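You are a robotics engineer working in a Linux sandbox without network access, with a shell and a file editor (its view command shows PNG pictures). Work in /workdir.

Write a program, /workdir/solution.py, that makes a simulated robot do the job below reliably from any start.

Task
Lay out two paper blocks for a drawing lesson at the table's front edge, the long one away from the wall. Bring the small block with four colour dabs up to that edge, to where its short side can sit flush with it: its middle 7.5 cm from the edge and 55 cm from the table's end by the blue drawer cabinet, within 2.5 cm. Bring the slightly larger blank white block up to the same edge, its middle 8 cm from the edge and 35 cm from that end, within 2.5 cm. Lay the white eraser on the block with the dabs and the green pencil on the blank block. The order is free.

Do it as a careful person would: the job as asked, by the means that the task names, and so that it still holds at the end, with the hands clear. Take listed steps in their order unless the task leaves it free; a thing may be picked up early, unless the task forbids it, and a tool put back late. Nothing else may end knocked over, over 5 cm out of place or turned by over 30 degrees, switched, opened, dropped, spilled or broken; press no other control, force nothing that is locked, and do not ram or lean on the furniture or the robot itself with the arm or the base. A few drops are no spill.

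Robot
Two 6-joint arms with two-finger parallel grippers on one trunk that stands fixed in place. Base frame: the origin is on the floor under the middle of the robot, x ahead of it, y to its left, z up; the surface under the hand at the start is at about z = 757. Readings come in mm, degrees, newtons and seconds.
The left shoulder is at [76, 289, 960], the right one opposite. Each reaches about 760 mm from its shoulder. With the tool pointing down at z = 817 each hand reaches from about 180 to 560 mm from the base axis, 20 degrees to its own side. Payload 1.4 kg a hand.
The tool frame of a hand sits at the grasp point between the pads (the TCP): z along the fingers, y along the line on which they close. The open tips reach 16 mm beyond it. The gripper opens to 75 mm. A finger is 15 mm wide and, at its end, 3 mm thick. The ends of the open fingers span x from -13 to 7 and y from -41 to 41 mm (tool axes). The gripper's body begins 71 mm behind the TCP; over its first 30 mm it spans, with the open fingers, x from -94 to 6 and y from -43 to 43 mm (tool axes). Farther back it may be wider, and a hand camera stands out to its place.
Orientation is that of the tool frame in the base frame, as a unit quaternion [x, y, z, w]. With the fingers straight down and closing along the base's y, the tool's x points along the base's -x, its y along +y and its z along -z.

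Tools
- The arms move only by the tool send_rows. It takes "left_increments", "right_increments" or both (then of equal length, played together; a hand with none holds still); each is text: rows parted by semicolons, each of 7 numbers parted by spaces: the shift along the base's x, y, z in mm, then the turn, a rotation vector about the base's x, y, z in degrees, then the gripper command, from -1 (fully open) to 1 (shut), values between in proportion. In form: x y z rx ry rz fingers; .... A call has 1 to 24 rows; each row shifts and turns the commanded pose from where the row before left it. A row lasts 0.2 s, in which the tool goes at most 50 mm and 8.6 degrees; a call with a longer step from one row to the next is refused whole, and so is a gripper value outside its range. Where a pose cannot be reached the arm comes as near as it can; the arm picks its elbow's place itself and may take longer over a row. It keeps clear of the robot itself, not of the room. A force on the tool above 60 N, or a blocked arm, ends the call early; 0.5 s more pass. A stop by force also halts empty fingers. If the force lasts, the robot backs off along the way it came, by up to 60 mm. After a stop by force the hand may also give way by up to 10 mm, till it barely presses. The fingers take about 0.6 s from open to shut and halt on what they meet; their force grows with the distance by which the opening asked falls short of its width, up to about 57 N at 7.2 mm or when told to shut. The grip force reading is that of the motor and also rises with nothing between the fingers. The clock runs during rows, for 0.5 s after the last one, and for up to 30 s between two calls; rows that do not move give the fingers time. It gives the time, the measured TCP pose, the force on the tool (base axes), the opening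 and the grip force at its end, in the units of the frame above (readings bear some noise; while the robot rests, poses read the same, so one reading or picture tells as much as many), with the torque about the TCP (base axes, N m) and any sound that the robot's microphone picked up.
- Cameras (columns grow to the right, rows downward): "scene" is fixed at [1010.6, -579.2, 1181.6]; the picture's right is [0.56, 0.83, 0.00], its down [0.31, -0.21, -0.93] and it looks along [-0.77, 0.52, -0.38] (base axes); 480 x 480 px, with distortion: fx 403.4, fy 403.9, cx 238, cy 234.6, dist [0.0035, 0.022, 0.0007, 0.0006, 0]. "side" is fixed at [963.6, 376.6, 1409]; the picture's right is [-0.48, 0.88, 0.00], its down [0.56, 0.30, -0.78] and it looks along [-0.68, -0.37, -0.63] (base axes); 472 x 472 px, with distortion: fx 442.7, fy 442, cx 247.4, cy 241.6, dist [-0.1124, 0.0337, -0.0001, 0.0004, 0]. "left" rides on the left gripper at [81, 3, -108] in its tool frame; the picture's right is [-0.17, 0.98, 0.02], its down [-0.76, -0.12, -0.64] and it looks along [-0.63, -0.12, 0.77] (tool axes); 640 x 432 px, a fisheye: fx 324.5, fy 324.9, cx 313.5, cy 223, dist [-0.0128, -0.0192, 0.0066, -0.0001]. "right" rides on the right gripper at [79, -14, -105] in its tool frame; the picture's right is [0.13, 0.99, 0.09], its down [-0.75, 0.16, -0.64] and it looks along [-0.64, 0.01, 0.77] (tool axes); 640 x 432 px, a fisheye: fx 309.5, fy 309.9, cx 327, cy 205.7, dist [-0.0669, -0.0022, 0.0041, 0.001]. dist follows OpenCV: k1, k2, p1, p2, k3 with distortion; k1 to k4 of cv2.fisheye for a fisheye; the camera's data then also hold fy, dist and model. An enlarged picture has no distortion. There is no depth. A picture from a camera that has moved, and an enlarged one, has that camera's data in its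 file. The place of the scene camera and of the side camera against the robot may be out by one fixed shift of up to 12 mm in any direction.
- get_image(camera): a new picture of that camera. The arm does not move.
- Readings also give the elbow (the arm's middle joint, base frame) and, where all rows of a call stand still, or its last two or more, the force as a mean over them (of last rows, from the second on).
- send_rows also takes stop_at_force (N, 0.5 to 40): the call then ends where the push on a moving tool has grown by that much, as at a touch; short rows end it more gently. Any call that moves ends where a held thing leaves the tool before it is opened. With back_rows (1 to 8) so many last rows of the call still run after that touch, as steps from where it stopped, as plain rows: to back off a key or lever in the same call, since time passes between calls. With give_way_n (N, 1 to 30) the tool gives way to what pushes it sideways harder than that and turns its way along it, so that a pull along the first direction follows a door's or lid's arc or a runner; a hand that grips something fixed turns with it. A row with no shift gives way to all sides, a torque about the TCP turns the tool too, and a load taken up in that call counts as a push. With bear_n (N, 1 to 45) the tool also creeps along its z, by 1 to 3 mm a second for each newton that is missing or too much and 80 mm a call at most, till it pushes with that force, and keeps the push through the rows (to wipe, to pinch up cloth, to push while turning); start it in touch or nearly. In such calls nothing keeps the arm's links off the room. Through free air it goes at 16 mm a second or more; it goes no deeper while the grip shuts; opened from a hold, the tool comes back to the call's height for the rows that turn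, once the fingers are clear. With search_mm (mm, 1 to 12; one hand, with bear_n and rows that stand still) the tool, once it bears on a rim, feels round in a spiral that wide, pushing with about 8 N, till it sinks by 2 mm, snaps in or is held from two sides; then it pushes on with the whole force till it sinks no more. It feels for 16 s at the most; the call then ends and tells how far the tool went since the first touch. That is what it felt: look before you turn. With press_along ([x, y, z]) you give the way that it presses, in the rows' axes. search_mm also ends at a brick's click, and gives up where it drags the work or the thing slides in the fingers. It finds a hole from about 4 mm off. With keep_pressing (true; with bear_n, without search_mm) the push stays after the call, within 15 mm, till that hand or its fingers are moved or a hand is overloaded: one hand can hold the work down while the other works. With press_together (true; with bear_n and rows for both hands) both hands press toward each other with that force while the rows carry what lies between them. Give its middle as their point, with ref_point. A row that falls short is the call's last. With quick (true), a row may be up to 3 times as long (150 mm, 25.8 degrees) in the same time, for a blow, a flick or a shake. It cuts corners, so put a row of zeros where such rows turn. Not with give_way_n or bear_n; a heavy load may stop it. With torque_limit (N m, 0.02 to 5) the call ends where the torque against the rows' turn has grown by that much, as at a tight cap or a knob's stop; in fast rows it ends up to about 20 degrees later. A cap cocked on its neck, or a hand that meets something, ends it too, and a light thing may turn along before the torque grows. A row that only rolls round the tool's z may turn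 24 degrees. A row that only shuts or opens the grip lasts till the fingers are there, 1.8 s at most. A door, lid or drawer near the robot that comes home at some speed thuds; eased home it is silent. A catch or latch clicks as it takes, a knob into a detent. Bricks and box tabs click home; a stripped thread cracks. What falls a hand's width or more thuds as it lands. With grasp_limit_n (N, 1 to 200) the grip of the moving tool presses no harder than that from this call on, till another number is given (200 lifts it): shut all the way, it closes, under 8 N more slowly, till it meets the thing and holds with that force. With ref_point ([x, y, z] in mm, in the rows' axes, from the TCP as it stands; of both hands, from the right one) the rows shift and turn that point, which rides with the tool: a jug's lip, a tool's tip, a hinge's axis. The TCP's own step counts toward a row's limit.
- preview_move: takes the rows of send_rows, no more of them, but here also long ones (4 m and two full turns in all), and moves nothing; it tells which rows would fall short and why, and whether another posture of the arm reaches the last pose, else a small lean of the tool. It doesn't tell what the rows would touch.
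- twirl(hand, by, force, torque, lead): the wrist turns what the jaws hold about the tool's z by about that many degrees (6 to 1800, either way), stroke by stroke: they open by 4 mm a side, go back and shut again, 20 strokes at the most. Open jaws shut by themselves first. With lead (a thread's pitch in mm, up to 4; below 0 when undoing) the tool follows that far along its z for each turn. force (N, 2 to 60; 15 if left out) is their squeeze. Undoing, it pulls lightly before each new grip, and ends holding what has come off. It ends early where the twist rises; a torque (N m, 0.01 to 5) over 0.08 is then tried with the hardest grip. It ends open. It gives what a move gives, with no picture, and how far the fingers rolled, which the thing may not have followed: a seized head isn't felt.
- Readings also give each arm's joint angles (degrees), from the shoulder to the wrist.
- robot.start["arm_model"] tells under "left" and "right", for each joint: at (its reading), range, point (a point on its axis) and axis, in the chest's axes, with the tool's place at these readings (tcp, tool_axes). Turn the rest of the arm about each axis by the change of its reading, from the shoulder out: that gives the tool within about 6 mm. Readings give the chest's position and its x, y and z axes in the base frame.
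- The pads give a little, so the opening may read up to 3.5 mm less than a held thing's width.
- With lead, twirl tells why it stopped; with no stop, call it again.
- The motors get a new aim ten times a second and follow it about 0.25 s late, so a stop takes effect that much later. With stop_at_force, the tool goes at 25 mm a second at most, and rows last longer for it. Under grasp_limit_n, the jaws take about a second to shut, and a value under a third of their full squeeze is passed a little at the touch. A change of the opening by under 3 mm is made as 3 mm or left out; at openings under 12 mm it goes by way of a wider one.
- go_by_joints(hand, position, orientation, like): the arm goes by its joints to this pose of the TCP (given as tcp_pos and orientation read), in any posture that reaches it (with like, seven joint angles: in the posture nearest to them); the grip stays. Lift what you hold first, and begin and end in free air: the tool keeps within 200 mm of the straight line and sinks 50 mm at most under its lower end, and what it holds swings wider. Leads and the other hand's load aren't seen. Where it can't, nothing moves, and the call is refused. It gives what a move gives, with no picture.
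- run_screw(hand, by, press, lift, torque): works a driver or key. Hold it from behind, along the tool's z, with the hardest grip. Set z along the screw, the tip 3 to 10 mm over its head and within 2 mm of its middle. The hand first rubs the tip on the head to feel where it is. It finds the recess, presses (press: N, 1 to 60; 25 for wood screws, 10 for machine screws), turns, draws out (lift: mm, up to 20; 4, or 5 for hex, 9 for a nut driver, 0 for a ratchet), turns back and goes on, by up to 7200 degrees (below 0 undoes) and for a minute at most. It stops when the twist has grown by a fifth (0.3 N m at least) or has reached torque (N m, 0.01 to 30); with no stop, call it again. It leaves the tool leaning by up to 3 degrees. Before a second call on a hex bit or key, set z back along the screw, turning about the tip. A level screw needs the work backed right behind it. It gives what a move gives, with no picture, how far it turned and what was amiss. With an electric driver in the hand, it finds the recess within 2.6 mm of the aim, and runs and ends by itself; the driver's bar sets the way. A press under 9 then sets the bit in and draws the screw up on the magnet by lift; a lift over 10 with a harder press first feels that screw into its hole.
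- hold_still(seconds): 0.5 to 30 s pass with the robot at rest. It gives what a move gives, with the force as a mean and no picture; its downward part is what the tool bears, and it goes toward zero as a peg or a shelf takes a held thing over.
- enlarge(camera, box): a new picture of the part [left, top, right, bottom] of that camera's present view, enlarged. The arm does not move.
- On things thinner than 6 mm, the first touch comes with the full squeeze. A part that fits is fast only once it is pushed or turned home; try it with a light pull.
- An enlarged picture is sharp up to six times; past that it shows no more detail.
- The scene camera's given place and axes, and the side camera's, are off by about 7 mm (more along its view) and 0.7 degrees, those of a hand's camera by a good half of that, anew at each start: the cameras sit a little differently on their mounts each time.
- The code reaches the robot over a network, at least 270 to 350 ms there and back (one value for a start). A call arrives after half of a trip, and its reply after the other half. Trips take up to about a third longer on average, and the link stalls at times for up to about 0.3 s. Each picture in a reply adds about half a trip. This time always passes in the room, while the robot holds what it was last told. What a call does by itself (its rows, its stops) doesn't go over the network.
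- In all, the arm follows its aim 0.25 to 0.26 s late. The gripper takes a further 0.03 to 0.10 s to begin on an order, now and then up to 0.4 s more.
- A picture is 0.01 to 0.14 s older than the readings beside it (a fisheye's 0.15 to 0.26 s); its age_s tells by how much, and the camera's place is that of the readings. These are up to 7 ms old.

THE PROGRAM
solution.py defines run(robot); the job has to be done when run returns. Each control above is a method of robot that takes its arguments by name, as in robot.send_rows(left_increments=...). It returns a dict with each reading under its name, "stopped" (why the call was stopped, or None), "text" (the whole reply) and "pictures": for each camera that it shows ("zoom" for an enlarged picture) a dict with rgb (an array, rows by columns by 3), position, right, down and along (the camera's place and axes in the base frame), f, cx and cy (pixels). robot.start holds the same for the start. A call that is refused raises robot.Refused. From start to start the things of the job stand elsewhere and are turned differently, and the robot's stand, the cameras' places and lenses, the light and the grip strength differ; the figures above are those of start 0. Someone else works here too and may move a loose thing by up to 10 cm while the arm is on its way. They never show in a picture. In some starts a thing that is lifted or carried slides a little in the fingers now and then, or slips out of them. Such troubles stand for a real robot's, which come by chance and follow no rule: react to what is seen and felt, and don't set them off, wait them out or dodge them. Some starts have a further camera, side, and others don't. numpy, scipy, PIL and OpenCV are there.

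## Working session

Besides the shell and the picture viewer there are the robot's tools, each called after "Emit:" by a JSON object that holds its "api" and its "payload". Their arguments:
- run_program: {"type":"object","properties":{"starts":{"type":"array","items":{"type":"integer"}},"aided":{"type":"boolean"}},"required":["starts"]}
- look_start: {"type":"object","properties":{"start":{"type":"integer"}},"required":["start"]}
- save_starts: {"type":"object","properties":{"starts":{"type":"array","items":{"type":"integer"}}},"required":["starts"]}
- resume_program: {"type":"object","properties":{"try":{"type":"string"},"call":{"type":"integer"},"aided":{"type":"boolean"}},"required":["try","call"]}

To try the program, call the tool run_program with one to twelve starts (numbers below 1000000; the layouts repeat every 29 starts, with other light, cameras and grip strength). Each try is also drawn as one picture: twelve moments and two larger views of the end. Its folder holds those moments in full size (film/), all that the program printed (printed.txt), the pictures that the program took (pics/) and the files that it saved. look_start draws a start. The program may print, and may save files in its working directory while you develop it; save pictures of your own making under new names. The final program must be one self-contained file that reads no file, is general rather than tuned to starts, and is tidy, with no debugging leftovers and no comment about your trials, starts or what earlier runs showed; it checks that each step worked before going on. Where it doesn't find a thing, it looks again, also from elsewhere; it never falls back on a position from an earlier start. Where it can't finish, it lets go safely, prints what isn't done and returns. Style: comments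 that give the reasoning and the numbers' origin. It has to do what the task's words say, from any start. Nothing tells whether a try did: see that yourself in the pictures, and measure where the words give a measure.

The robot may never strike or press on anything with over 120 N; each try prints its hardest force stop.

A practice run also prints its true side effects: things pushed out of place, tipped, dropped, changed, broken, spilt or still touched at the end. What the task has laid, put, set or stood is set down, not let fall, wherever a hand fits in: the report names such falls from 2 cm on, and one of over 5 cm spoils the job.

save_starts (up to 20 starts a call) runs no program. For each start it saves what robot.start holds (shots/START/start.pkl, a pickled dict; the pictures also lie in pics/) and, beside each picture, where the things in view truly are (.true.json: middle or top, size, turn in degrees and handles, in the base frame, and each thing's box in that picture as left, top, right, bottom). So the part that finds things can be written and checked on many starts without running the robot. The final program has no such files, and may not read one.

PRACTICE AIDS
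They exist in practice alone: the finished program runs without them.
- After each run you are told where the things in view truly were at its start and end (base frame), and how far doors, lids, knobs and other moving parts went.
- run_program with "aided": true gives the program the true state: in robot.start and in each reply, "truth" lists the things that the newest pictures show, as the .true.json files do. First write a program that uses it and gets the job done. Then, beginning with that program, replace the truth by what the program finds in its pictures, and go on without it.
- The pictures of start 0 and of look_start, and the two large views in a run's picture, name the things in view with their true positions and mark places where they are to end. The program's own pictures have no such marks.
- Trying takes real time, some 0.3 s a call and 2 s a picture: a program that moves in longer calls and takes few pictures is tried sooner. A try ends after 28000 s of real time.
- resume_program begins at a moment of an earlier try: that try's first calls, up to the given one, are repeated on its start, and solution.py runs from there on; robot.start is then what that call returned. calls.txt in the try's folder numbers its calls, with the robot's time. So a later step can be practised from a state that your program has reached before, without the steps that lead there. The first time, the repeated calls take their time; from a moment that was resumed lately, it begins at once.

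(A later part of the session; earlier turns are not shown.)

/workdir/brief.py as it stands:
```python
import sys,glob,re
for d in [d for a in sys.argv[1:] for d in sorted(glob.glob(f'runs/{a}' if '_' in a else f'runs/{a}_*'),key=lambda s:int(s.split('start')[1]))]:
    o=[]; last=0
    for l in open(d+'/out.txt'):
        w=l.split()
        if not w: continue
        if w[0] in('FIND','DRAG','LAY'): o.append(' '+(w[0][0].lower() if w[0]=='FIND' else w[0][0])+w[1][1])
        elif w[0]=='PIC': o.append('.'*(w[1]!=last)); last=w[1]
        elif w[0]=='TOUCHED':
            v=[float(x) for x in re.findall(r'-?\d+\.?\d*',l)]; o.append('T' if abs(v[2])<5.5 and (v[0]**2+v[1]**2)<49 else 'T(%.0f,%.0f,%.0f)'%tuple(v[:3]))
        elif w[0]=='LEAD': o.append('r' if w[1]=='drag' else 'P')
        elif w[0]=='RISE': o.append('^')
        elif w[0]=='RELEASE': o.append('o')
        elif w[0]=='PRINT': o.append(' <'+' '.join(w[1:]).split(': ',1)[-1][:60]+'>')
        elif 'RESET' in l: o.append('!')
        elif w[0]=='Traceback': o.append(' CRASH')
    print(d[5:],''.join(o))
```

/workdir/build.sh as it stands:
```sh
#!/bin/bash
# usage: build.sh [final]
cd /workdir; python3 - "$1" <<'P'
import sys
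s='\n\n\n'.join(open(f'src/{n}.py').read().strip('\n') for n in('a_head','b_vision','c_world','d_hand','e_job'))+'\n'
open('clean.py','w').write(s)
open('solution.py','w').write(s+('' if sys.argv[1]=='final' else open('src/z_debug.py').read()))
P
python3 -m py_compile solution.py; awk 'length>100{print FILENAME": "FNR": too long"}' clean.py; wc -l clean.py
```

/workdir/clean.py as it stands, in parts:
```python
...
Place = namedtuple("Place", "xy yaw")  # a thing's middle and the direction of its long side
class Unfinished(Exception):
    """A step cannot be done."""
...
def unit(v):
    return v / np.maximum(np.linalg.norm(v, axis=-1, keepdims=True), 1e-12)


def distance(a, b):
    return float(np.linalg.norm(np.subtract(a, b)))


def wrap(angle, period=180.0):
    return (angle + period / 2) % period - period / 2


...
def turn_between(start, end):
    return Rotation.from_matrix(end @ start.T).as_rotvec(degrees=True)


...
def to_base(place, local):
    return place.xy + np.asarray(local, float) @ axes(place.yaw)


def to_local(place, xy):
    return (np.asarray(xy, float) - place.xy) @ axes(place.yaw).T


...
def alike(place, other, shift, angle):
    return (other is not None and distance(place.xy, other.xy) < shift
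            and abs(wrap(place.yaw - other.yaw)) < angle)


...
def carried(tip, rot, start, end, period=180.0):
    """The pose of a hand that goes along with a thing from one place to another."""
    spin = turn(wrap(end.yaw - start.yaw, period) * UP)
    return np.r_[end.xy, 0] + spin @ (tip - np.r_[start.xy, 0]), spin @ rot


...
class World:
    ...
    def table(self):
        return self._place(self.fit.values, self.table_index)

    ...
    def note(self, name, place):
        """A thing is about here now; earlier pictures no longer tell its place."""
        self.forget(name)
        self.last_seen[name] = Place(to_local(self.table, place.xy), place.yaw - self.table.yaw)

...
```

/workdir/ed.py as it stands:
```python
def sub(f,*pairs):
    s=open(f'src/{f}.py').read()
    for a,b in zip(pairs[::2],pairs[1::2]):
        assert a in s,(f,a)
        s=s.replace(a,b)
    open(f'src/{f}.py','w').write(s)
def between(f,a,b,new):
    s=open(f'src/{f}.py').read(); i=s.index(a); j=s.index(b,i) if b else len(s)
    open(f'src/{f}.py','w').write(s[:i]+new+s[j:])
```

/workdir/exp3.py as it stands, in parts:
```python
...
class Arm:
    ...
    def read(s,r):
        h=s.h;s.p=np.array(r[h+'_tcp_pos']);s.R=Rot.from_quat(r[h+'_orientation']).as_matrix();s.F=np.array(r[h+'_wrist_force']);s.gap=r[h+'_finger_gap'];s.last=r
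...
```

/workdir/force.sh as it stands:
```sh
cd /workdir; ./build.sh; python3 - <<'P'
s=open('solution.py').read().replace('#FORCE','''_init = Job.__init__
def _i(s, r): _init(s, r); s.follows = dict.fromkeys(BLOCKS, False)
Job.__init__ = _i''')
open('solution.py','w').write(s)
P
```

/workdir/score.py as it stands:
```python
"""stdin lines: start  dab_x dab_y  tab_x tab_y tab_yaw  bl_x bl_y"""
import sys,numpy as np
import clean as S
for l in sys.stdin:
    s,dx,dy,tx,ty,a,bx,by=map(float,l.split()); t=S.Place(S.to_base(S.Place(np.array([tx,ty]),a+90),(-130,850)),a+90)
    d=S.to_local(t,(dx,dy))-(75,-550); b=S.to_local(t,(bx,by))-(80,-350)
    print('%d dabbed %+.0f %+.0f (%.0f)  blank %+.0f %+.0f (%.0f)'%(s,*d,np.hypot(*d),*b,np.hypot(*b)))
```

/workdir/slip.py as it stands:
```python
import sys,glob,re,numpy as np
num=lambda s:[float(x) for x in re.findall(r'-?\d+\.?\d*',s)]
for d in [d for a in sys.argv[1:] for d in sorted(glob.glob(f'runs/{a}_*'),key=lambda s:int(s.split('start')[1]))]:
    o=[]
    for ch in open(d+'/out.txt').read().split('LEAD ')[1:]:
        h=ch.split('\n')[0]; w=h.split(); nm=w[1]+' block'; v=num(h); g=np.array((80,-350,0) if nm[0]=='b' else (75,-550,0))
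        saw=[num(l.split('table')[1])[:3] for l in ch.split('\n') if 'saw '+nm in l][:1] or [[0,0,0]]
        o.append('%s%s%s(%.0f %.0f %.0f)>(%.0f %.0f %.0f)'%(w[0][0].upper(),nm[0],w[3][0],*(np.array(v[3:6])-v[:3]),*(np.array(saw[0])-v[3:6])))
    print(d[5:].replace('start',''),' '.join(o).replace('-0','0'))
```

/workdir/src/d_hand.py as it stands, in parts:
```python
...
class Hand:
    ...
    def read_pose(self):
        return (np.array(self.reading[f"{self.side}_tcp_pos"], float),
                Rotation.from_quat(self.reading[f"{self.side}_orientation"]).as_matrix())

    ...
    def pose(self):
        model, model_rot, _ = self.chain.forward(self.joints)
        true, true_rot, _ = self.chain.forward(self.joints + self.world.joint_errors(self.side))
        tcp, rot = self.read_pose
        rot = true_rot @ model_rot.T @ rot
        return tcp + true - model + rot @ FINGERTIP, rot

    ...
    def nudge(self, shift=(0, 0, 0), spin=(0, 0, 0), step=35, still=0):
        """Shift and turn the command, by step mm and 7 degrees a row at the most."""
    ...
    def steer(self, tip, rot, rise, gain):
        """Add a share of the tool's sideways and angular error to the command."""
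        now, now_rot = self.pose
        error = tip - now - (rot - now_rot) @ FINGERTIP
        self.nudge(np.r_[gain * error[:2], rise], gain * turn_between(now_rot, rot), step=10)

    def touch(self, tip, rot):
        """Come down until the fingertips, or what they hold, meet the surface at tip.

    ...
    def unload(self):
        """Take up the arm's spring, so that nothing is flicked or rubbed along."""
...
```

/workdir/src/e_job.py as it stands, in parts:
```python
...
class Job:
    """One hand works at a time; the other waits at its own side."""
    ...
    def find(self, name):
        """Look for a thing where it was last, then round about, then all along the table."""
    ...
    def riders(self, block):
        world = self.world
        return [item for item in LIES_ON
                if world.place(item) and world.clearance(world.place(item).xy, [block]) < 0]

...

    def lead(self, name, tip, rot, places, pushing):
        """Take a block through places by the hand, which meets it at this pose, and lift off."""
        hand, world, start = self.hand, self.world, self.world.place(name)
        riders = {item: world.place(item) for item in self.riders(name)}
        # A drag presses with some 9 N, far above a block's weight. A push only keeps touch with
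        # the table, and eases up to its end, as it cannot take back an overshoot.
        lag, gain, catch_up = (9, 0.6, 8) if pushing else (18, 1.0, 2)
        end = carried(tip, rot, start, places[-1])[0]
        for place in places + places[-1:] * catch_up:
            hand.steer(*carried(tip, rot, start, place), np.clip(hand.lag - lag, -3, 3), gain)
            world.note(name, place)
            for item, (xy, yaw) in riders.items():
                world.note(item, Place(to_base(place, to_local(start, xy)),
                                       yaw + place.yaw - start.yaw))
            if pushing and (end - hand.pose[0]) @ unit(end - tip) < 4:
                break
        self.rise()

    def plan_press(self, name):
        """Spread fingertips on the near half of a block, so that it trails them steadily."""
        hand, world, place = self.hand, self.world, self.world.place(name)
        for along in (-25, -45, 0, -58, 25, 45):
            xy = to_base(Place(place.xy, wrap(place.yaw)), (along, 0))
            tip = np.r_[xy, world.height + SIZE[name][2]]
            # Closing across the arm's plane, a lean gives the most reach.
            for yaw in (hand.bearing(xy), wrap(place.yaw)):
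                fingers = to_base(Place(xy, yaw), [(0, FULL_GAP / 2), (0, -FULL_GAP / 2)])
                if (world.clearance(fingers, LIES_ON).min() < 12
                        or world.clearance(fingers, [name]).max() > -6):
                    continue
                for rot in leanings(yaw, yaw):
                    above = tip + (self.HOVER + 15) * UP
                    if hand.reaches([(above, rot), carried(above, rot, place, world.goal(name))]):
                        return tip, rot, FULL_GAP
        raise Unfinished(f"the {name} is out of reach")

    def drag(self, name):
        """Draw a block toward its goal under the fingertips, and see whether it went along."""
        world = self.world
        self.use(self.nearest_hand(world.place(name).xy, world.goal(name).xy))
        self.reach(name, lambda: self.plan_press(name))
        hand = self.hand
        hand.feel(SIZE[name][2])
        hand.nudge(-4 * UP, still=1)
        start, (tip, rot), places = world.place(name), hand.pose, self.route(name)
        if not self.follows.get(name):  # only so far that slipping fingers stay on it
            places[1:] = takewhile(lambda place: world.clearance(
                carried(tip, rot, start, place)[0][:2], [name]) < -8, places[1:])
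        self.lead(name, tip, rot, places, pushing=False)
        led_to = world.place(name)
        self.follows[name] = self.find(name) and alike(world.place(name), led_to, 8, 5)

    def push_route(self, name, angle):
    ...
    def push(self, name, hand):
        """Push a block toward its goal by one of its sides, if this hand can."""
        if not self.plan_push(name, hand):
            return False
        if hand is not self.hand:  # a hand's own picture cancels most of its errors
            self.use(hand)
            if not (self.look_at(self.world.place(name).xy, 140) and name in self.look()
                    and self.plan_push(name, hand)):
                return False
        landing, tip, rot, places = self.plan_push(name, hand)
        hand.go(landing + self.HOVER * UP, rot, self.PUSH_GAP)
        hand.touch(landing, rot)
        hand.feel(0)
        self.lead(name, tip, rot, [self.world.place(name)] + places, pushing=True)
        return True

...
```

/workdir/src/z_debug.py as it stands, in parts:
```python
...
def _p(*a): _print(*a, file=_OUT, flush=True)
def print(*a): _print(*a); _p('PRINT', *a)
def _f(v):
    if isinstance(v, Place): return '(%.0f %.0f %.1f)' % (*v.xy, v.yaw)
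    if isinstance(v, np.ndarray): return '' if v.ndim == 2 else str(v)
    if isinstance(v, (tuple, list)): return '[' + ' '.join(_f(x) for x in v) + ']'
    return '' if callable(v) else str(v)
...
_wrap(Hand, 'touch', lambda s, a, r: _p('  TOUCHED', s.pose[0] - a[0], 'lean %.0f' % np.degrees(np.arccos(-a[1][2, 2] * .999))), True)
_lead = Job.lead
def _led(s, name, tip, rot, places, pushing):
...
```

```bash
cd /workdir && export OMP_NUM_THREADS=1 OPENBLAS_NUM_THREADS=1 && python3 score.py <<'E'
0 329 -89 387 -388 -91 340 111
34 378 -42 407 -342 -95 399 157
25 362 -70 405 -369 -93 376 134
24 390 -36 431 -337 -92 397 163
57 379 -119 416 -419 -94 394 78
16 374 -43 408 -340 -93 389 158
35 348 -92 400 -393 -91 359 114
E
python3 brief.py 011 | cut -c1-320; python3 slip.py 011 | cut -c1-520; grep -h -B1 TOUCHED runs/011_*/out.txt | grep -o 'lean 3[0-9]' | sort | uniq -c;  grep 'TOUCH' runs/011_start57/out.txt | head -12
```

```text
0 dabbed -8 -2 (8)  blank -6 -2 (6)
34 dabbed -0 -4 (4)  blank -1 -4 (4)
25 dabbed -4 -4 (5)  blank -5 +1 (5)
24 dabbed +4 -1 (4)  blank -1 -1 (2)
57 dabbed -3 -3 (4)  blank -7 -6 (9)
16 dabbed +6 -5 (8)  blank +5 -4 (6)
35 dabbed -2 +0 (2)  blank +0 +6 (6)
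011_start0 ..... fb.TP^ fb.TP^ fb.TP^ fb. fd.TP^ fd.TP^ fd.TP^ fd. fe. Le.TTo fe. fp. Lp.T.To fp. fb. fd. fe. fp.
011_start16 ..... fb.TP^ fb.TP^ fb. fd.T(6,-4,11)P^ fd.TP^ fd.TP^ fd. fe. Le.TT(2,2,6)o fe. fp. Lp.T.To fp. fb. fd. fe. fp.
011_start24 ..... fb. Db.T.r^ fb. fb. Db.T.r^ fb. fb. fd.TP^ fd.TP^ fd. fe. Le.TTo fe. fp. Lp.T.To fp. fb. fd. fe. fp.
011_start25 ..... fb.... fb. Db.T.r^ fb. fb. Db.T.r^ fb. fb. fd.T(2,-1,6)P^ fd.TP^ fd. fe. Le.T(3,0,-6)To fe. fp. Lp.T.To fp. fb. fd. fe. fp.
011_start34 ..... fb.TP^ fb.TP^ fb.TP^ fb.TP^ fb. fd.TP^ fd.TP^ fd.TP^ fd.TP^ fd. fe. Le.TTo fe. fp. Lp.T.To fp. fb. fd. fe. fp.
011_start35 ..... fb.T(4,-1,6)P^ fb.TP^ fb. fd.TP^ fd.TP^ fd. fe. Le.TTo fe. fp. Lp.T.To fp. fb. fd. fe. fp.
011_start57 ..... fb.TP^ fb.TP^ fb.TP^ fb. fd.T(2,-0,6)P^ fd.TP^ fd.TP^ fd. fe. Le.TTo fe. fp. Lp.T.To fp. fb. fd. fe. fp.
011_0 Pbl(-149 0 -4)>(-1 8 -1) Pbl(0 49 1)>(-3 22 0) Pbl(0 -22 0)>(0 -4 1) Pdr(7 169 19)>(-2 -6 0) Pdr(-95 0 0)>(-6 -2 0) Pdr(0 9 0)>(-1 -4 0)
011_16 Pbl(-159 7 19)>(-1 -9 0) Pbl(0 -54 0)>(2 -2 1) Pdl(-108 0 0)>(50 -26 0) Pdl(-50 0 0)>(0 -5 0) Pdl(0 -38 0)>(0 -3 0)
011_24 Dbl(-48 21 -1)>(-4 1 0) Dbl(-118 52 -4)>(-4 1 0) Pdr(-131 -1 -7)>(1 -1 0) Pdr(0 20 0)>(0 1 1)
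011_25 Dbr(-40 35 2)>(-3 0 0) Dbl(-120 102 8)>(-3 1 0) Pdr(-151 0 -7)>(-4 2 0) Pdr(0 85 0)>(1 -1 0)
011_34 Pbl(-180 4 14)>(-2 2 0) Pbl(0 -55 0)>(4 -45 2) Pbl(0 45 -2)>(-2 9 0) Pbl(0 -9 0)>(-1 -3 1) Pdr(-106 0 0)>(1 -4 0) Pdr(0 24 0)>(-1 8 1) Pdr(0 -8 -1)>(0 -15 0) Pdr(0 14 0)>(0 -3 -1)
011_35 Pbl(-153 3 13)>(0 -3 0) Pbl(0 14 0)>(-1 6 0) Pdr(-146 -5 -15)>(-3 10 0) Pdr(0 91 0)>(0 0 2)
011_57 Pbl(-119 0 0)>(0 3 0) Pbl(0 20 0)>(-3 24 2) Pbl(0 -24 -2)>(0 -6 0) Pdr(-151 0 7)>(0 -21 -4) Pdr(0 -14 4)>(-1 -20 0) Pdr(0 19 0)>(-1 -3 0)
      2 lean 30
      1 lean 33
      1 lean 36
TOUCH [[618.4  35.5 759.9] ] call 17
  TOUCHED [ 1.9 -0.9  2.6] lean 33
TOUCH [[392.5 -20.6 761.1] ] call 47
  TOUCHED [ 1.1 -3.4 -2.8] lean 3
TOUCH [[405.2 175.1 760.4] ] call 70
  TOUCHED [-0.1  0.2 -4. ] lean 3
TOUCH [[ 625.9 -120.8  758.5] ] call 97
  TOUCHED [ 2.2 -0.2  6.3] lean 30
TOUCH [[393.2 -42.8 759.9] ] call 128
  TOUCHED [-0.1  0.1 -2.2] lean 3
TOUCH [[ 373.2 -211.8  759.4] ] call 152
  TOUCHED [ 1.4  0.9 -2.6] lean 3
```

```bash
cd /workdir && python3 - <<'E'
import re
for s,ks in ((34,(2,)),(0,(2,)),(57,(2,))):
    t=open(f'runs/011_start{s}/out.txt').read(); ch=t.split('LEAD ')
    for k in ks:
        pre=[l for l in ch[k-1].split('\n') if l.startswith('TOUCH ') or 'TOUCHED' in l][-2:]
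        print(s,*pre); L=ch[k].split('FIND')[0].split('\n'); print(L[0])
        print('\n'.join(re.sub(r'\s+',' ',l.split('gap')[0]) for l in L[1:-3]))
E
```

```text
34 TOUCH [[412.2 286.6 764.2] ] call 53   TOUCHED [ 0.8  1.2 -3.1] lean 3
push blank block left [(78 -295 0.1) (78 -350 0.0)] 6
 l t 88.8 tip [412.9 286.1 761.2] lag [4.3 5.4 9.1] [ 0.4 -0.3 -0.1] F [1.4 3.1 6.5] 
 l t 90.0 tip [413.1 284.9 761.7] lag [ 5.7 16.7 9.3] [ 2.5 -1. 0.1] F [3.6 6.5 6. ] 
 l t 91.2 tip [413.1 283.6 761.7] lag [ 7.8 33.3 8.8] [ 6. -1.2 -0.1] F [-0.2 10.6 9.3] 
 l t 92.5 tip [413. 281.9 762.2] lag [10.3 55.1 9.2] [11.5 -1.8 -0.4] F [ 1. 15.2 13.2] 
 l t 94.0 tip [415.8 238.5 762.4] lag [16.5 43. 9.4] [10.2 -3.4 -0.7] F [ 0.2 15.5 18.1] 
 l t 95.2 tip [415.6 238. 762.6] lag [21.7 53. 9.1] [11.1 -4.5 -0.5] F [ 0.9 15.1 12.7] 
 l t 96.4 tip [415.6 237.6 762.4] lag [27. 62.8 8.8] [12.4 -5.5 0.1] F [ 2.5 20.2 13.5] 
 l t 97.6 tip [403.1 183.8 762.3] lag [21.1 21.9 9.3] [ 5.4 -4.8 -0.6] F [-0.8 7.2 9.5] 
RISE [] call 70
 l t 99.2 tip [404.3 186.1 762.2] lag [1.1 2.2 5.9] [ 0.3 -0.2 0.1] F [-1.7 0.5 5.2] 
 l t 100.2 tip [404.3 186.4 762.5] lag [ 1.1 2.5 -1.8] [ 0.3 -0.2 0.3] F [ 1.3 -0.4 0.5] 
 l t 101.2 tip [402.5 186.2 762.4] lag [-0.6 2.3 -4.8] [0.3 0.1 0.1] F [ 0. 0.8 -1.4] 
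 l t 102.2 tip [399.4 185.9 763.3] lag [-3.5 2. -6.8] [0.5 0.9 0.1] F [-2.3 1.1 -2.1] 
0 TOUCH [[332.4 -10.4 757. ] ] call 50   TOUCHED [ 0.6 -0.7 -2.1] lean 3
push blank block left [(79 -399 -0.6) (79 -350 0.0)] 6
 l t 86.3 tip [334.7 -9.7 755.5] lag [ 4.7 -7.1 11.5] [-1. -1.3 0.3] F [ 3.7 -3.8 4.8] 
 l t 87.6 tip [334.5 -8.3 756.1] lag [ 5.2 -17.3 9.8] [-2.8 -1.7 -0.1] F [ 4.2 -7.9 4. ] 
 l t 88.8 tip [334.5 -5.2 756.3] lag [ 5.7 -30.5 9.4] [-5.7 -2.3 -0.2] F [ 2.5 -7.1 2.6] 
 l t 90.2 tip [336.6 12.6 756.1] lag [ 8.4 -33.6 8.5] [-6.8 -2.6 -0.2] F [ 1.7 -7.1 3.3] 
 l t 91.4 tip [337.6 23.9 755.5] lag [ 11. -38.4 8.3] [-7.9 -3. -0.3] F [-1.1 -4.9 4.4] 
 l t 92.6 tip [338.4 38.4 755.6] lag [ 14. -39.3 8.9] [-8.1 -3.3 -0.3] F [ 2.6 -8.5 3.2] 
 l t 93.6 tip [337.6 42.7 755.4] lag [ 15.9 -41.8 8.7] [-8.7 -3.8 -0.2] F [ 0.9 -5.5 4.3] 
 l t 94.6 tip [337.3 44.2 755.8] lag [ 17.6 -44.4 9.4] [-9.2 -4.4 -0.2] F [ 3. -7.9 3.2] 
 l t 95.7 tip [330.7 68. 756. ] lag [ 13.3 -25. 8.4] [-5.1 -3. -0.4] F [ 1. -4.8 3.6] 
RISE [] call 69
 l t 97.1 tip [331.3 66.4 755.7] lag [ 0.5 -1.5 5.7] [-0.4 -0.4 -0.2] F [-2.6 3. 2.9] 
 l t 98.1 tip [330.2 68.3 756.8] lag [-0.6 0.3 -1.2] [-0. 0. -0.2] F [-1.1 0.6 -0.3] 
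 l t 99.1 tip [329.3 68.3 757.2] lag [-1.4 0.3 -3.8] [ 0.2 0.2 -0.2] F [-1.2 -0.1 -0.9] 
57 TOUCH [[392.5 -20.6 761.1] ] call 47   TOUCHED [ 1.1 -3.4 -2.8] lean 3
push blank block left [(80 -370 -0.3) (80 -350 0.0)] 3
 l t 87.9 tip [395.5 -22. 759.2] lag [ 5.4 -6.3 11. ] [-1.3 -1.7 0.3] F [ 5.3 -6.3 3.3] 
 l t 89.2 tip [395.2 -20.6 759.4] lag [ 5.6 -17.9 9. ] [-3.3 -2. -0.2] F [ 5.1 -8.4 3.4] 
 l t 90.5 tip [395.8 -18.1 759.7] lag [ 5.7 -33.3 9.1] [-6.3 -2.6 -0.3] F [ 3.5 -9.5 1.8] 
 l t 91.7 tip [398. 11. 758.3] lag [ 7.9 -21.9 8.1] [-4.9 -2.1 0.7] F [ 2.8 -6.1 2.3] 
RISE [] call 61
 l t 93.2 tip [398.3 8.6 758. ] lag [ 0.3 -2.2 5.6] [-0.5 -0.1 -0.1] F [-2.5 2.9 1.1] 
 l t 94.5 tip [396.2 10.3 759.3] lag [-1.7 -0.7 -1. ] [ 0. 0.3 -0.2] F [ 3.5 -4. -1.9] 
 l t 95.6 tip [396.4 11.4 759.4] lag [-1.5 0.4 -3.9] [-0.1 0.4 0. ] F [ 1.8 -1.4 -1.6] 
 l t 96.7 tip [395.8 12.2 759.7] lag [-2.1 1.1 -6.6] [0.2 0.6 0. ] F [-1.5 1.7 -0.6] 
```

```bash
cd /workdir && export OMP_NUM_THREADS=1 OPENBLAS_NUM_THREADS=1 && python3 - <<'E'
from ed import *
between('e_job','    def lead(self','    def plan_press','''    def note_slide(self, name, place):
        """A block has gone on to this place, with what lies on it."""
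        world, start = self.world, self.world.place(name)
        for item in self.riders(name):
            xy, yaw = world.place(item)
            world.note(item, Place(to_base(place, to_local(start, xy)),
                                   yaw + place.yaw - start.yaw))
        world.note(name, place)

''')
sub('e_job','''        self.lead(name, tip, rot, places, pushing=False)
        led_to = world.place(name)
        self.follows[name] = self.find(name) and alike(world.place(name), led_to, 8, 5)
''','''        for place in places + places[-1:] * 2:  # the arm trails, so let it catch up
            # 18 mm of lag press with some 9 N, against which the block's weight hardly counts.
            hand.steer(*carried(tip, rot, start, place), np.clip(hand.lag - 18, -3, 3), gain=1)
            self.note_slide(name, place)
        self.rise()
        self.follows[name] = self.find(name) and alike(world.place(name), places[-1], 8, 5)
''','''        self.lead(name, tip, rot, [self.world.place(name)] + places, pushing=True)
''','''        # On the table the fingertips would stick and jump, so they stay 2.5 mm above it.
        start, level = self.world.place(name), hand.pose[0][2] + 2.5
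        hand.unload()
        end = carried(tip, rot, start, places[-1])[0]
        for place in [start] + places + places[-1:] * 8:
            rise = max(0.6 * (level - hand.pose[0][2]), hand.lag - 7)
            hand.steer(*carried(tip, rot, start, place), rise, gain=0.6)
            self.note_slide(name, place)
            if (end - hand.pose[0]) @ unit(end - tip) < 3:  # an overshoot cannot be taken back
                break
        self.rise()
''')
sub('d_hand','''        self.nudge(np.r_[gain * error[:2], rise], gain * turn_between(now_rot, rot), step=10)
''','''        self.nudge(np.r_[gain * error[:2], rise], gain * turn_between(now_rot, rot), step=10)
        if distance(self.read_pose[0], self.aim[0]) > 80:  # some 25 N
            raise Unfinished(f"the {self.side} hand is stuck")
''')
between('z_debug','_lead = Job.lead','#FORCE','''_ns = Job.note_slide; _rs = Job.rise; _SL = []
def _nsl(s, name, place): _SL.append((name, s.world.place(name), place, __import__('sys')._getframe(1).f_code.co_name)); _ns(s, name, place)
def _rsl(s):
    if _SL: _p('  LEAD', _SL[0][3], _SL[0][0], s.hand.side, _f([Place(to_local(s.world.table, p.xy), wrap(p.yaw - s.world.table.yaw)) for p in (_SL[0][1], _SL[-1][2])]), len(_SL)); _SL.clear()
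    _rs(s)
Job.note_slide = _nsl; Job.rise = _rsl
''')
E
bash force.sh
```

```text
1255 clean.py
```

Emit:
{"api": "run_program", "payload": {"starts": [0,34,57,13,14,21]}}

```text
start 0: the program ran to its end; ended at 439 s after 325 calls; force stops 0; side effects: none; picture: runs/012_start0/film.png
truly, at the start (base frame, mm): postcard block middle [423.0, -257.0, 761.0], turned -109.0 degrees; painting table front top [387.0, -388.0, 757.0], turned -91.0 degrees; sketch block middle [491.0, 55.0, 761.0], turned -86.0 degrees; eraser middle [323.0, -367.0, 763.0], turned -141.0 degrees; sketching pencil middle [472.0, 307.0, 760.0], turned -88.0 degrees; forest green paint pan middle [592.0, -576.0, 765.0], turned -109.0 degrees; white paint pan middle [578.0, -618.0, 765.0], turned -109.0 degrees; ochre yellow paint pan middle [606.0, -534.0, 765.0], turned -109.0 degrees; crimson paint pan middle [621.0, -491.0, 765.0], turned -109.0 degrees; round brush middle [599.0, -312.0, 771.0], turned 83.0 degrees; pine green paint pan middle [618.0, -586.0, 765.0], turned -109.0 degrees; blue grey paint pan middle [603.0, -629.0, 765.0], turned -109.0 degrees; lemon yellow paint pan middle [632.0, -542.0, 765.0], turned -109.0 degrees
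truly, at the end (base frame, mm): postcard block middle [327.0, -92.0, 761.0], turned -91.0 degrees; painting table front top [387.0, -388.0, 757.0], turned -91.0 degrees; sketch block middle [345.0, 119.0, 761.0], turned -91.0 degrees; eraser middle [327.0, -99.0, 771.0], turned 179.0 degrees; sketching pencil middle [337.0, 125.0, 768.0], turned 146.0 degrees; round brush middle [599.0, -312.0, 771.0], turned 83.0 degrees
truly, parts that move: sketchbook cover turns from 0 (shut) to 180 (open) degrees: 180 at the start, 180 to 180 on the way, 180 at the end; painted page turns from 0 (shut) to 180 (open) degrees: -0 at the start, -0 to -0 on the way, -0 at the end

start 34: the program ran to its end; ended at 399 s after 292 calls; force stops 0; side effects: none; picture: runs/012_start34/film.png
truly, at the start (base frame, mm): postcard block middle [483.0, -69.0, 769.0], turned -95.0 degrees; painting table front top [407.0, -342.0, 765.0], turned -95.0 degrees; sketch block middle [584.0, 194.0, 769.0], turned -109.0 degrees; eraser middle [404.0, -337.0, 771.0], turned -157.0 degrees; sketching pencil middle [588.0, 366.0, 768.0], turned -95.0 degrees; crimson paint pan middle [623.0, -552.0, 773.0], turned -91.0 degrees; ochre yellow paint pan middle [622.0, -597.0, 773.0], turned -91.0 degrees; round brush middle [598.0, -323.0, 780.0], turned 87.0 degrees; rose madder paint pan middle [650.0, -552.0, 773.0], turned -91.0 degrees; forest green paint pan middle [621.0, -642.0, 773.0], turned -91.0 degrees; lemon yellow paint pan middle [649.0, -597.0, 773.0], turned -91.0 degrees; white paint pan middle [621.0, -686.0, 773.0], turned -91.0 degrees; pine green paint pan middle [649.0, -644.0, 773.0], turned -91.0 degrees; carmine paint pan middle [678.0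, -554.0, 773.0], turned -91.0 degrees; olive green paint pan middle [677.0, -599.0, 773.0], turned -91.0 degrees; blue grey paint pan middle [648.0, -689.0, 773.0], turned -91.0 degrees
truly, at the end (base frame, mm): postcard block middle [375.0, -45.0, 769.0], turned -95.0 degrees; painting table front top [407.0, -342.0, 765.0], turned -95.0 degrees; sketch block middle [400.0, 159.0, 769.0], turned -95.0 degrees; eraser middle [379.0, -53.0, 779.0], turned 175.0 degrees; sketching pencil middle [385.0, 167.0, 776.0], turned 142.0 degrees; round brush middle [598.0, -323.0, 780.0], turned 87.0 degrees
truly, parts that move: sketchbook cover turns from 0 (shut) to 180 (open) degrees: 180 at the start, 180 to 180 on the way, 180 at the end; painted page turns from 0 (shut) to 180 (open) degrees: -0 at the start, -0 to -0 on the way, -0 at the end

start 57: the program ran to its end; ended at 416 s after 285 calls; force stops 0; side effects: none; picture: runs/012_start57/film.png
truly, at the start (base frame, mm): postcard block middle [533.0, -91.0, 762.0], turned -101.0 degrees; painting table front top [416.0, -419.0, 758.0], turned -94.0 degrees; sketch block middle [515.0, 53.0, 762.0], turned -94.0 degrees; eraser middle [436.0, -417.0, 764.0], turned 125.0 degrees; sketching pencil middle [453.0, 275.0, 762.0], turned 21.0 degrees; round brush middle [615.0, -368.0, 773.0], turned 86.0 degrees; sketchbook cover middle [768.0, -145.0, 760.0], turned to 180.0 degrees (shut 0.0, open 180.0); sketchbook middle [753.0, -370.0, 768.0], turned -94.0 degrees; painted page middle [753.0, -374.0, 767.0], turned to -0.0 degrees (shut 0.0, open 180.0)
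truly, at the end (base frame, mm): postcard block middle [381.0, -121.0, 762.0], turned -94.0 degrees; painting table front top [416.0, -419.0, 758.0], turned -94.0 degrees; sketch block middle [398.0, 83.0, 762.0], turned -93.0 degrees; eraser middle [382.0, -125.0, 772.0], turned 176.0 degrees; sketching pencil middle [403.0, 77.0, 770.0], turned -36.0 degrees; round brush middle [616.0, -366.0, 773.0], turned 85.0 degrees
truly, parts that move: sketchbook cover turns from 0 (shut) to 180 (open) degrees: 180 at the start, 180 to 180 on the way, 180 at the end; painted page turns from 0 (shut) to 180 (open) degrees: -0 at the start, -0 to -0 on the way, -0 at the end

start 13: the program ran to its end; ended at 411 s after 262 calls; force stops 0; side effects: none; picture: runs/012_start13/film.png
truly, at the start (base frame, mm): postcard block middle [388.0, -191.0, 764.0], turned -96.0 degrees; painting table front top [379.0, -419.0, 760.0], turned -96.0 degrees; sketch block middle [481.0, 22.0, 764.0], turned -96.0 degrees; eraser middle [479.0, -390.0, 766.0], turned -94.0 degrees; sketching pencil middle [398.0, 272.0, 764.0], turned -5.0 degrees; round brush middle [585.0, -415.0, 775.0], turned 84.0 degrees
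truly, at the end (base frame, mm): postcard block middle [354.0, -117.0, 764.0], turned -96.0 degrees; painting table front top [379.0, -419.0, 760.0], turned -96.0 degrees; sketch block middle [389.0, 80.0, 764.0], turned -96.0 degrees; eraser middle [352.0, -118.0, 774.0], turned -6.0 degrees; sketching pencil middle [396.0, 72.0, 772.0], turned -40.0 degrees; round brush middle [585.0, -415.0, 775.0], turned 84.0 degrees
truly, parts that move: sketchbook cover turns from 0 (shut) to 180 (open) degrees: 180 at the start, 180 to 180 on the way, 180 at the end; painted page turns from 0 (shut) to 180 (open) degrees: -0 at the start, -0 to -0 on the way, -0 at the end

start 14: the program ran to its end; ended at 435 s after 302 calls; force stops 0; side effects: none; picture: runs/012_start14/film.png
truly, at the start (base frame, mm): postcard block middle [499.0, -108.0, 769.0], turned -88.0 degrees; painting table front top [436.0, -314.0, 765.0], turned -89.0 degrees; sketch block middle [545.0, 46.0, 769.0], turned -88.0 degrees; eraser middle [483.0, -299.0, 771.0], turned 149.0 degrees; sketching pencil middle [528.0, 309.0, 768.0], turned 95.0 degrees; ochre yellow paint pan middle [663.0, -504.0, 773.0], turned -96.0 degrees; crimson paint pan middle [667.0, -459.0, 773.0], turned -96.0 degrees; round brush middle [640.0, -287.0, 780.0], turned 91.0 degrees; forest green paint pan middle [658.0, -548.0, 773.0], turned -96.0 degrees
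truly, at the end (base frame, mm): postcard block middle [380.0, -15.0, 769.0], turned -90.0 degrees; painting table front top [436.0, -314.0, 765.0], turned -89.0 degrees; sketch block middle [379.0, 189.0, 769.0], turned -89.0 degrees; eraser middle [384.0, -17.0, 779.0], turned 179.0 degrees; sketching pencil middle [370.0, 192.0, 776.0], turned 148.0 degrees; round brush middle [640.0, -287.0, 780.0], turned 91.0 degrees
truly, parts that move: sketchbook cover turns from 0 (shut) to 180 (open) degrees: 180 at the start, 180 to 180 on the way, 180 at the end; painted page turns from 0 (shut) to 180 (open) degrees: -0 at the start, -0 to -0 on the way, -0 at the end

start 21: the program ran to its end; ended at 401 s after 285 calls; force stops 0; side effects: none; picture: runs/012_start21/film.png
truly, at the start (base frame, mm): postcard block middle [446.0, -167.0, 767.0], turned -96.0 degrees; painting table front top [391.0, -372.0, 763.0], turned -96.0 degrees; sketch block middle [522.0, 96.0, 767.0], turned -96.0 degrees; eraser middle [411.0, -308.0, 769.0], turned 147.0 degrees; sketching pencil middle [535.0, 332.0, 767.0], turned -168.0 degrees; crimson paint pan middle [591.0, -550.0, 772.0], turned -93.0 degrees; ochre yellow paint pan middle [589.0, -595.0, 772.0], turned -93.0 degrees; forest green paint pan middle [586.0, -639.0, 772.0], turned -93.0 degrees; rose madder paint pan middle [618.0, -551.0, 772.0], turned -93.0 degrees; lemon yellow paint pan middle [616.0, -596.0, 772.0], turned -93.0 degrees; white paint pan middle [584.0, -684.0, 772.0], turned -93.0 degrees; pine green paint pan middle [613.0, -642.0, 772.0], turned -93.0 degrees; carmine paint pan middle [645.0, -554.0, 772.0], turned -93.0 degrees; olive green paint pan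 middle [643.0, -599.0, 772.0], turned -93.0 degrees; blue grey paint pan middle [611.0, -687.0, 772.0], turned -93.0 degrees; black paint pan middle [640.0, -644.0, 772.0], turned -93.0 degrees
truly, at the end (base frame, mm): postcard block middle [373.0, -73.0, 767.0], turned -98.0 degrees; painting table front top [391.0, -372.0, 763.0], turned -96.0 degrees; sketch block middle [401.0, 130.0, 767.0], turned -96.0 degrees; eraser middle [375.0, -77.0, 777.0], turned 172.0 degrees; sketching pencil middle [392.0, 136.0, 775.0], turned 141.0 degrees
truly, parts that move: sketchbook cover turns from 0 (shut) to 180 (open) degrees: 180 at the start, 180 to 180 on the way, 180 at the end; painted page turns from 0 (shut) to 180 (open) degrees: -0 at the start, -0 to -0 on the way, -0 at the end
```

```bash
cd /workdir && export OMP_NUM_THREADS=1 OPENBLAS_NUM_THREADS=1 && python3 score.py <<'E'
0 327 -92 387 -388 -91 345 119
34 375 -45 407 -342 -95 400 159
57 381 -121 416 -419 -94 398 83
13 354 -117 379 -419 -96 389 80
14 380 -15 436 -314 -89 379 189
21 373 -73 391 -372 -96 401 130
E
python3 slip.py 012 | cut -c1-520; python3 - <<'E'
import re
for s,ks in ((0,(3,4,5)),(34,(0,))):
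    t=open(f'runs/012_start{s}/out.txt').read(); ch=t.split('TOUCHED')[1:]
    for k in ks:
        L=ch[k].split('RISE')[0].split('\n')
        print(s,L[0],' '.join('[%.0f %.0f %.1f|%.0f]'%tuple(float(x) for i,x in enumerate(re.findall(r'-?\d+\.?\d*',l)) if i in(1,2,3,6)) if 'tip' in l else l for l in L[1:]))
E
```

```text
0 dabbed -10 -5 (11)  blank -1 +6 (6)
34 dabbed -3 -7 (7)  blank -1 -2 (2)
57 dabbed -1 -5 (5)  blank -3 -0 (3)
13 dabbed -1 -2 (3)  blank +8 -3 (8)
14 dabbed +4 -0 (4)  blank +2 +4 (4)
21 dabbed +6 -5 (7)  blank +7 +0 (7)
012_0 Pbl(-149 0 -4)>(-1 3 0) Pbl(0 54 0)>(2 6 0) Pdr(6 168 19)>(-1 -7 0) Pdr(-95 0 0)>(-8 -1 0) Pdr(0 9 0)>(0 -8 0) Pdr(0 8 0)>(0 -8 0) Pdr(0 8 0)>(-1 -6 0)
012_13 Pbr(-105 0 0)>(0 3 0) Pbr(0 48 0)>(2 1 -1) Pdr(0 69 0)>(-15 22 0) Pdr(-25 0 0)>(-3 2 0) Pdr(0 -22 0)>(1 -1 0)
012_14 Dbl(-41 35 0)>(13 -11 1) Pbl(-136 0 -2)>(3 -1 0) Pbl(0 119 0)>(5 4 0) Pbl(-8 0 0)>(-3 -1 0) Pdr(-121 0 -1)>(-1 2 0) Pdr(0 92 0)>(1 1 -1)
012_21 Pbl(-130 0 0)>(2 0 0) Pbl(0 22 0)>(-1 2 0) Pdr(0 89 0)>(2 -56 -6) Pdr(-89 0 6)>(-1 -3 0) Pdr(0 59 0)>(4 -11 -6) Pdr(0 11 6)>(1 -2 -2)
012_34 Pbl(-181 4 14)>(-1 3 0) Pbl(0 -56 0)>(1 -1 0) Pdr(-106 0 0)>(-3 -3 1) Pdr(0 23 -1)>(-1 -8 0) Pdr(0 7 0)>(0 -8 0) Pdr(0 7 0)>(2 -6 0)
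012_57 Pbl(-119 0 0)>(107 67 -4) Pbl(-107 0 4)>(-2 0 0) Pbl(0 -44 0)>(2 -1 1) Pdr(-151 0 7)>(-2 -3 0) Pdr(0 -32 0)>(0 -6 0)
0  [0.6 0.6 0.1] lean 7 [515 -93 756.9|7] [514 -94 757.6|-1] [512 -94 757.5|-4] [512 -94 758.6|-6] [510 -95 759.4|-5] [502 -94 761.5|-2] [491 -94 760.4|-2] [476 -94 758.1|-3] [465 -93 759.4|-2] [454 -92 759.5|-2] [441 -93 759.2|-2] [428 -92 758.7|-2] [417 -92 759.2|-1] [412 -93 759.1|-1]   LEAD push dabbed block right [(170 -558 -0.5) (75 -558 0.0)] 10 
0  [ 2.2  1.3 -0.6] lean 3 [322 -159 756.1|6] [322 -160 756.6|-1] [320 -161 758.5|-2] [319 -157 758.9|-2] [323 -146 763.2|3] [321 -145 761.7|4] [321 -145 761.8|7] [321 -145 761.8|7]   LEAD push dabbed block right [(67 -559 -0.1) (67 -550 0.0)] 5 
0  [ 1.7  1.5 -0.6] lean 3 [322 -159 756.1|6] [321 -159 756.6|-1] [320 -160 757.2|-4] [319 -161 760.0|-4] [320 -154 762.3|-0] [322 -146 762.1|2] [322 -146 761.9|4] [322 -145 761.8|6]   LEAD push dabbed block right [(67 -558 -0.2) (67 -550 0.0)] 4 
34  [-0.5  0.1  4.4] lean 36 [683 155 767.9|7] [683 154 768.3|-1] [682 155 769.2|-3] [680 156 768.3|-4] [668 162 769.5|-4] [661 169 770.1|-3] [650 179 769.9|-3] [641 184 770.2|-2] [630 188 770.3|-2] [620 190 770.4|-2] [610 192 771.1|-0] [597 192 770.9|0] [584 193 771.4|2] [575 194 772.1|4] [564 194 772.0|5] [554 194 772.0|6] [541 197 772.4|7] [529 199 772.3|7] [518 199 772.1|7] [507 200 772.6|7] [503 200 772.7|7] [500 200 772.5|7]   LEAD push blank block left [(261 -301 -13.9) (80 -297 0.0)] 19 
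```

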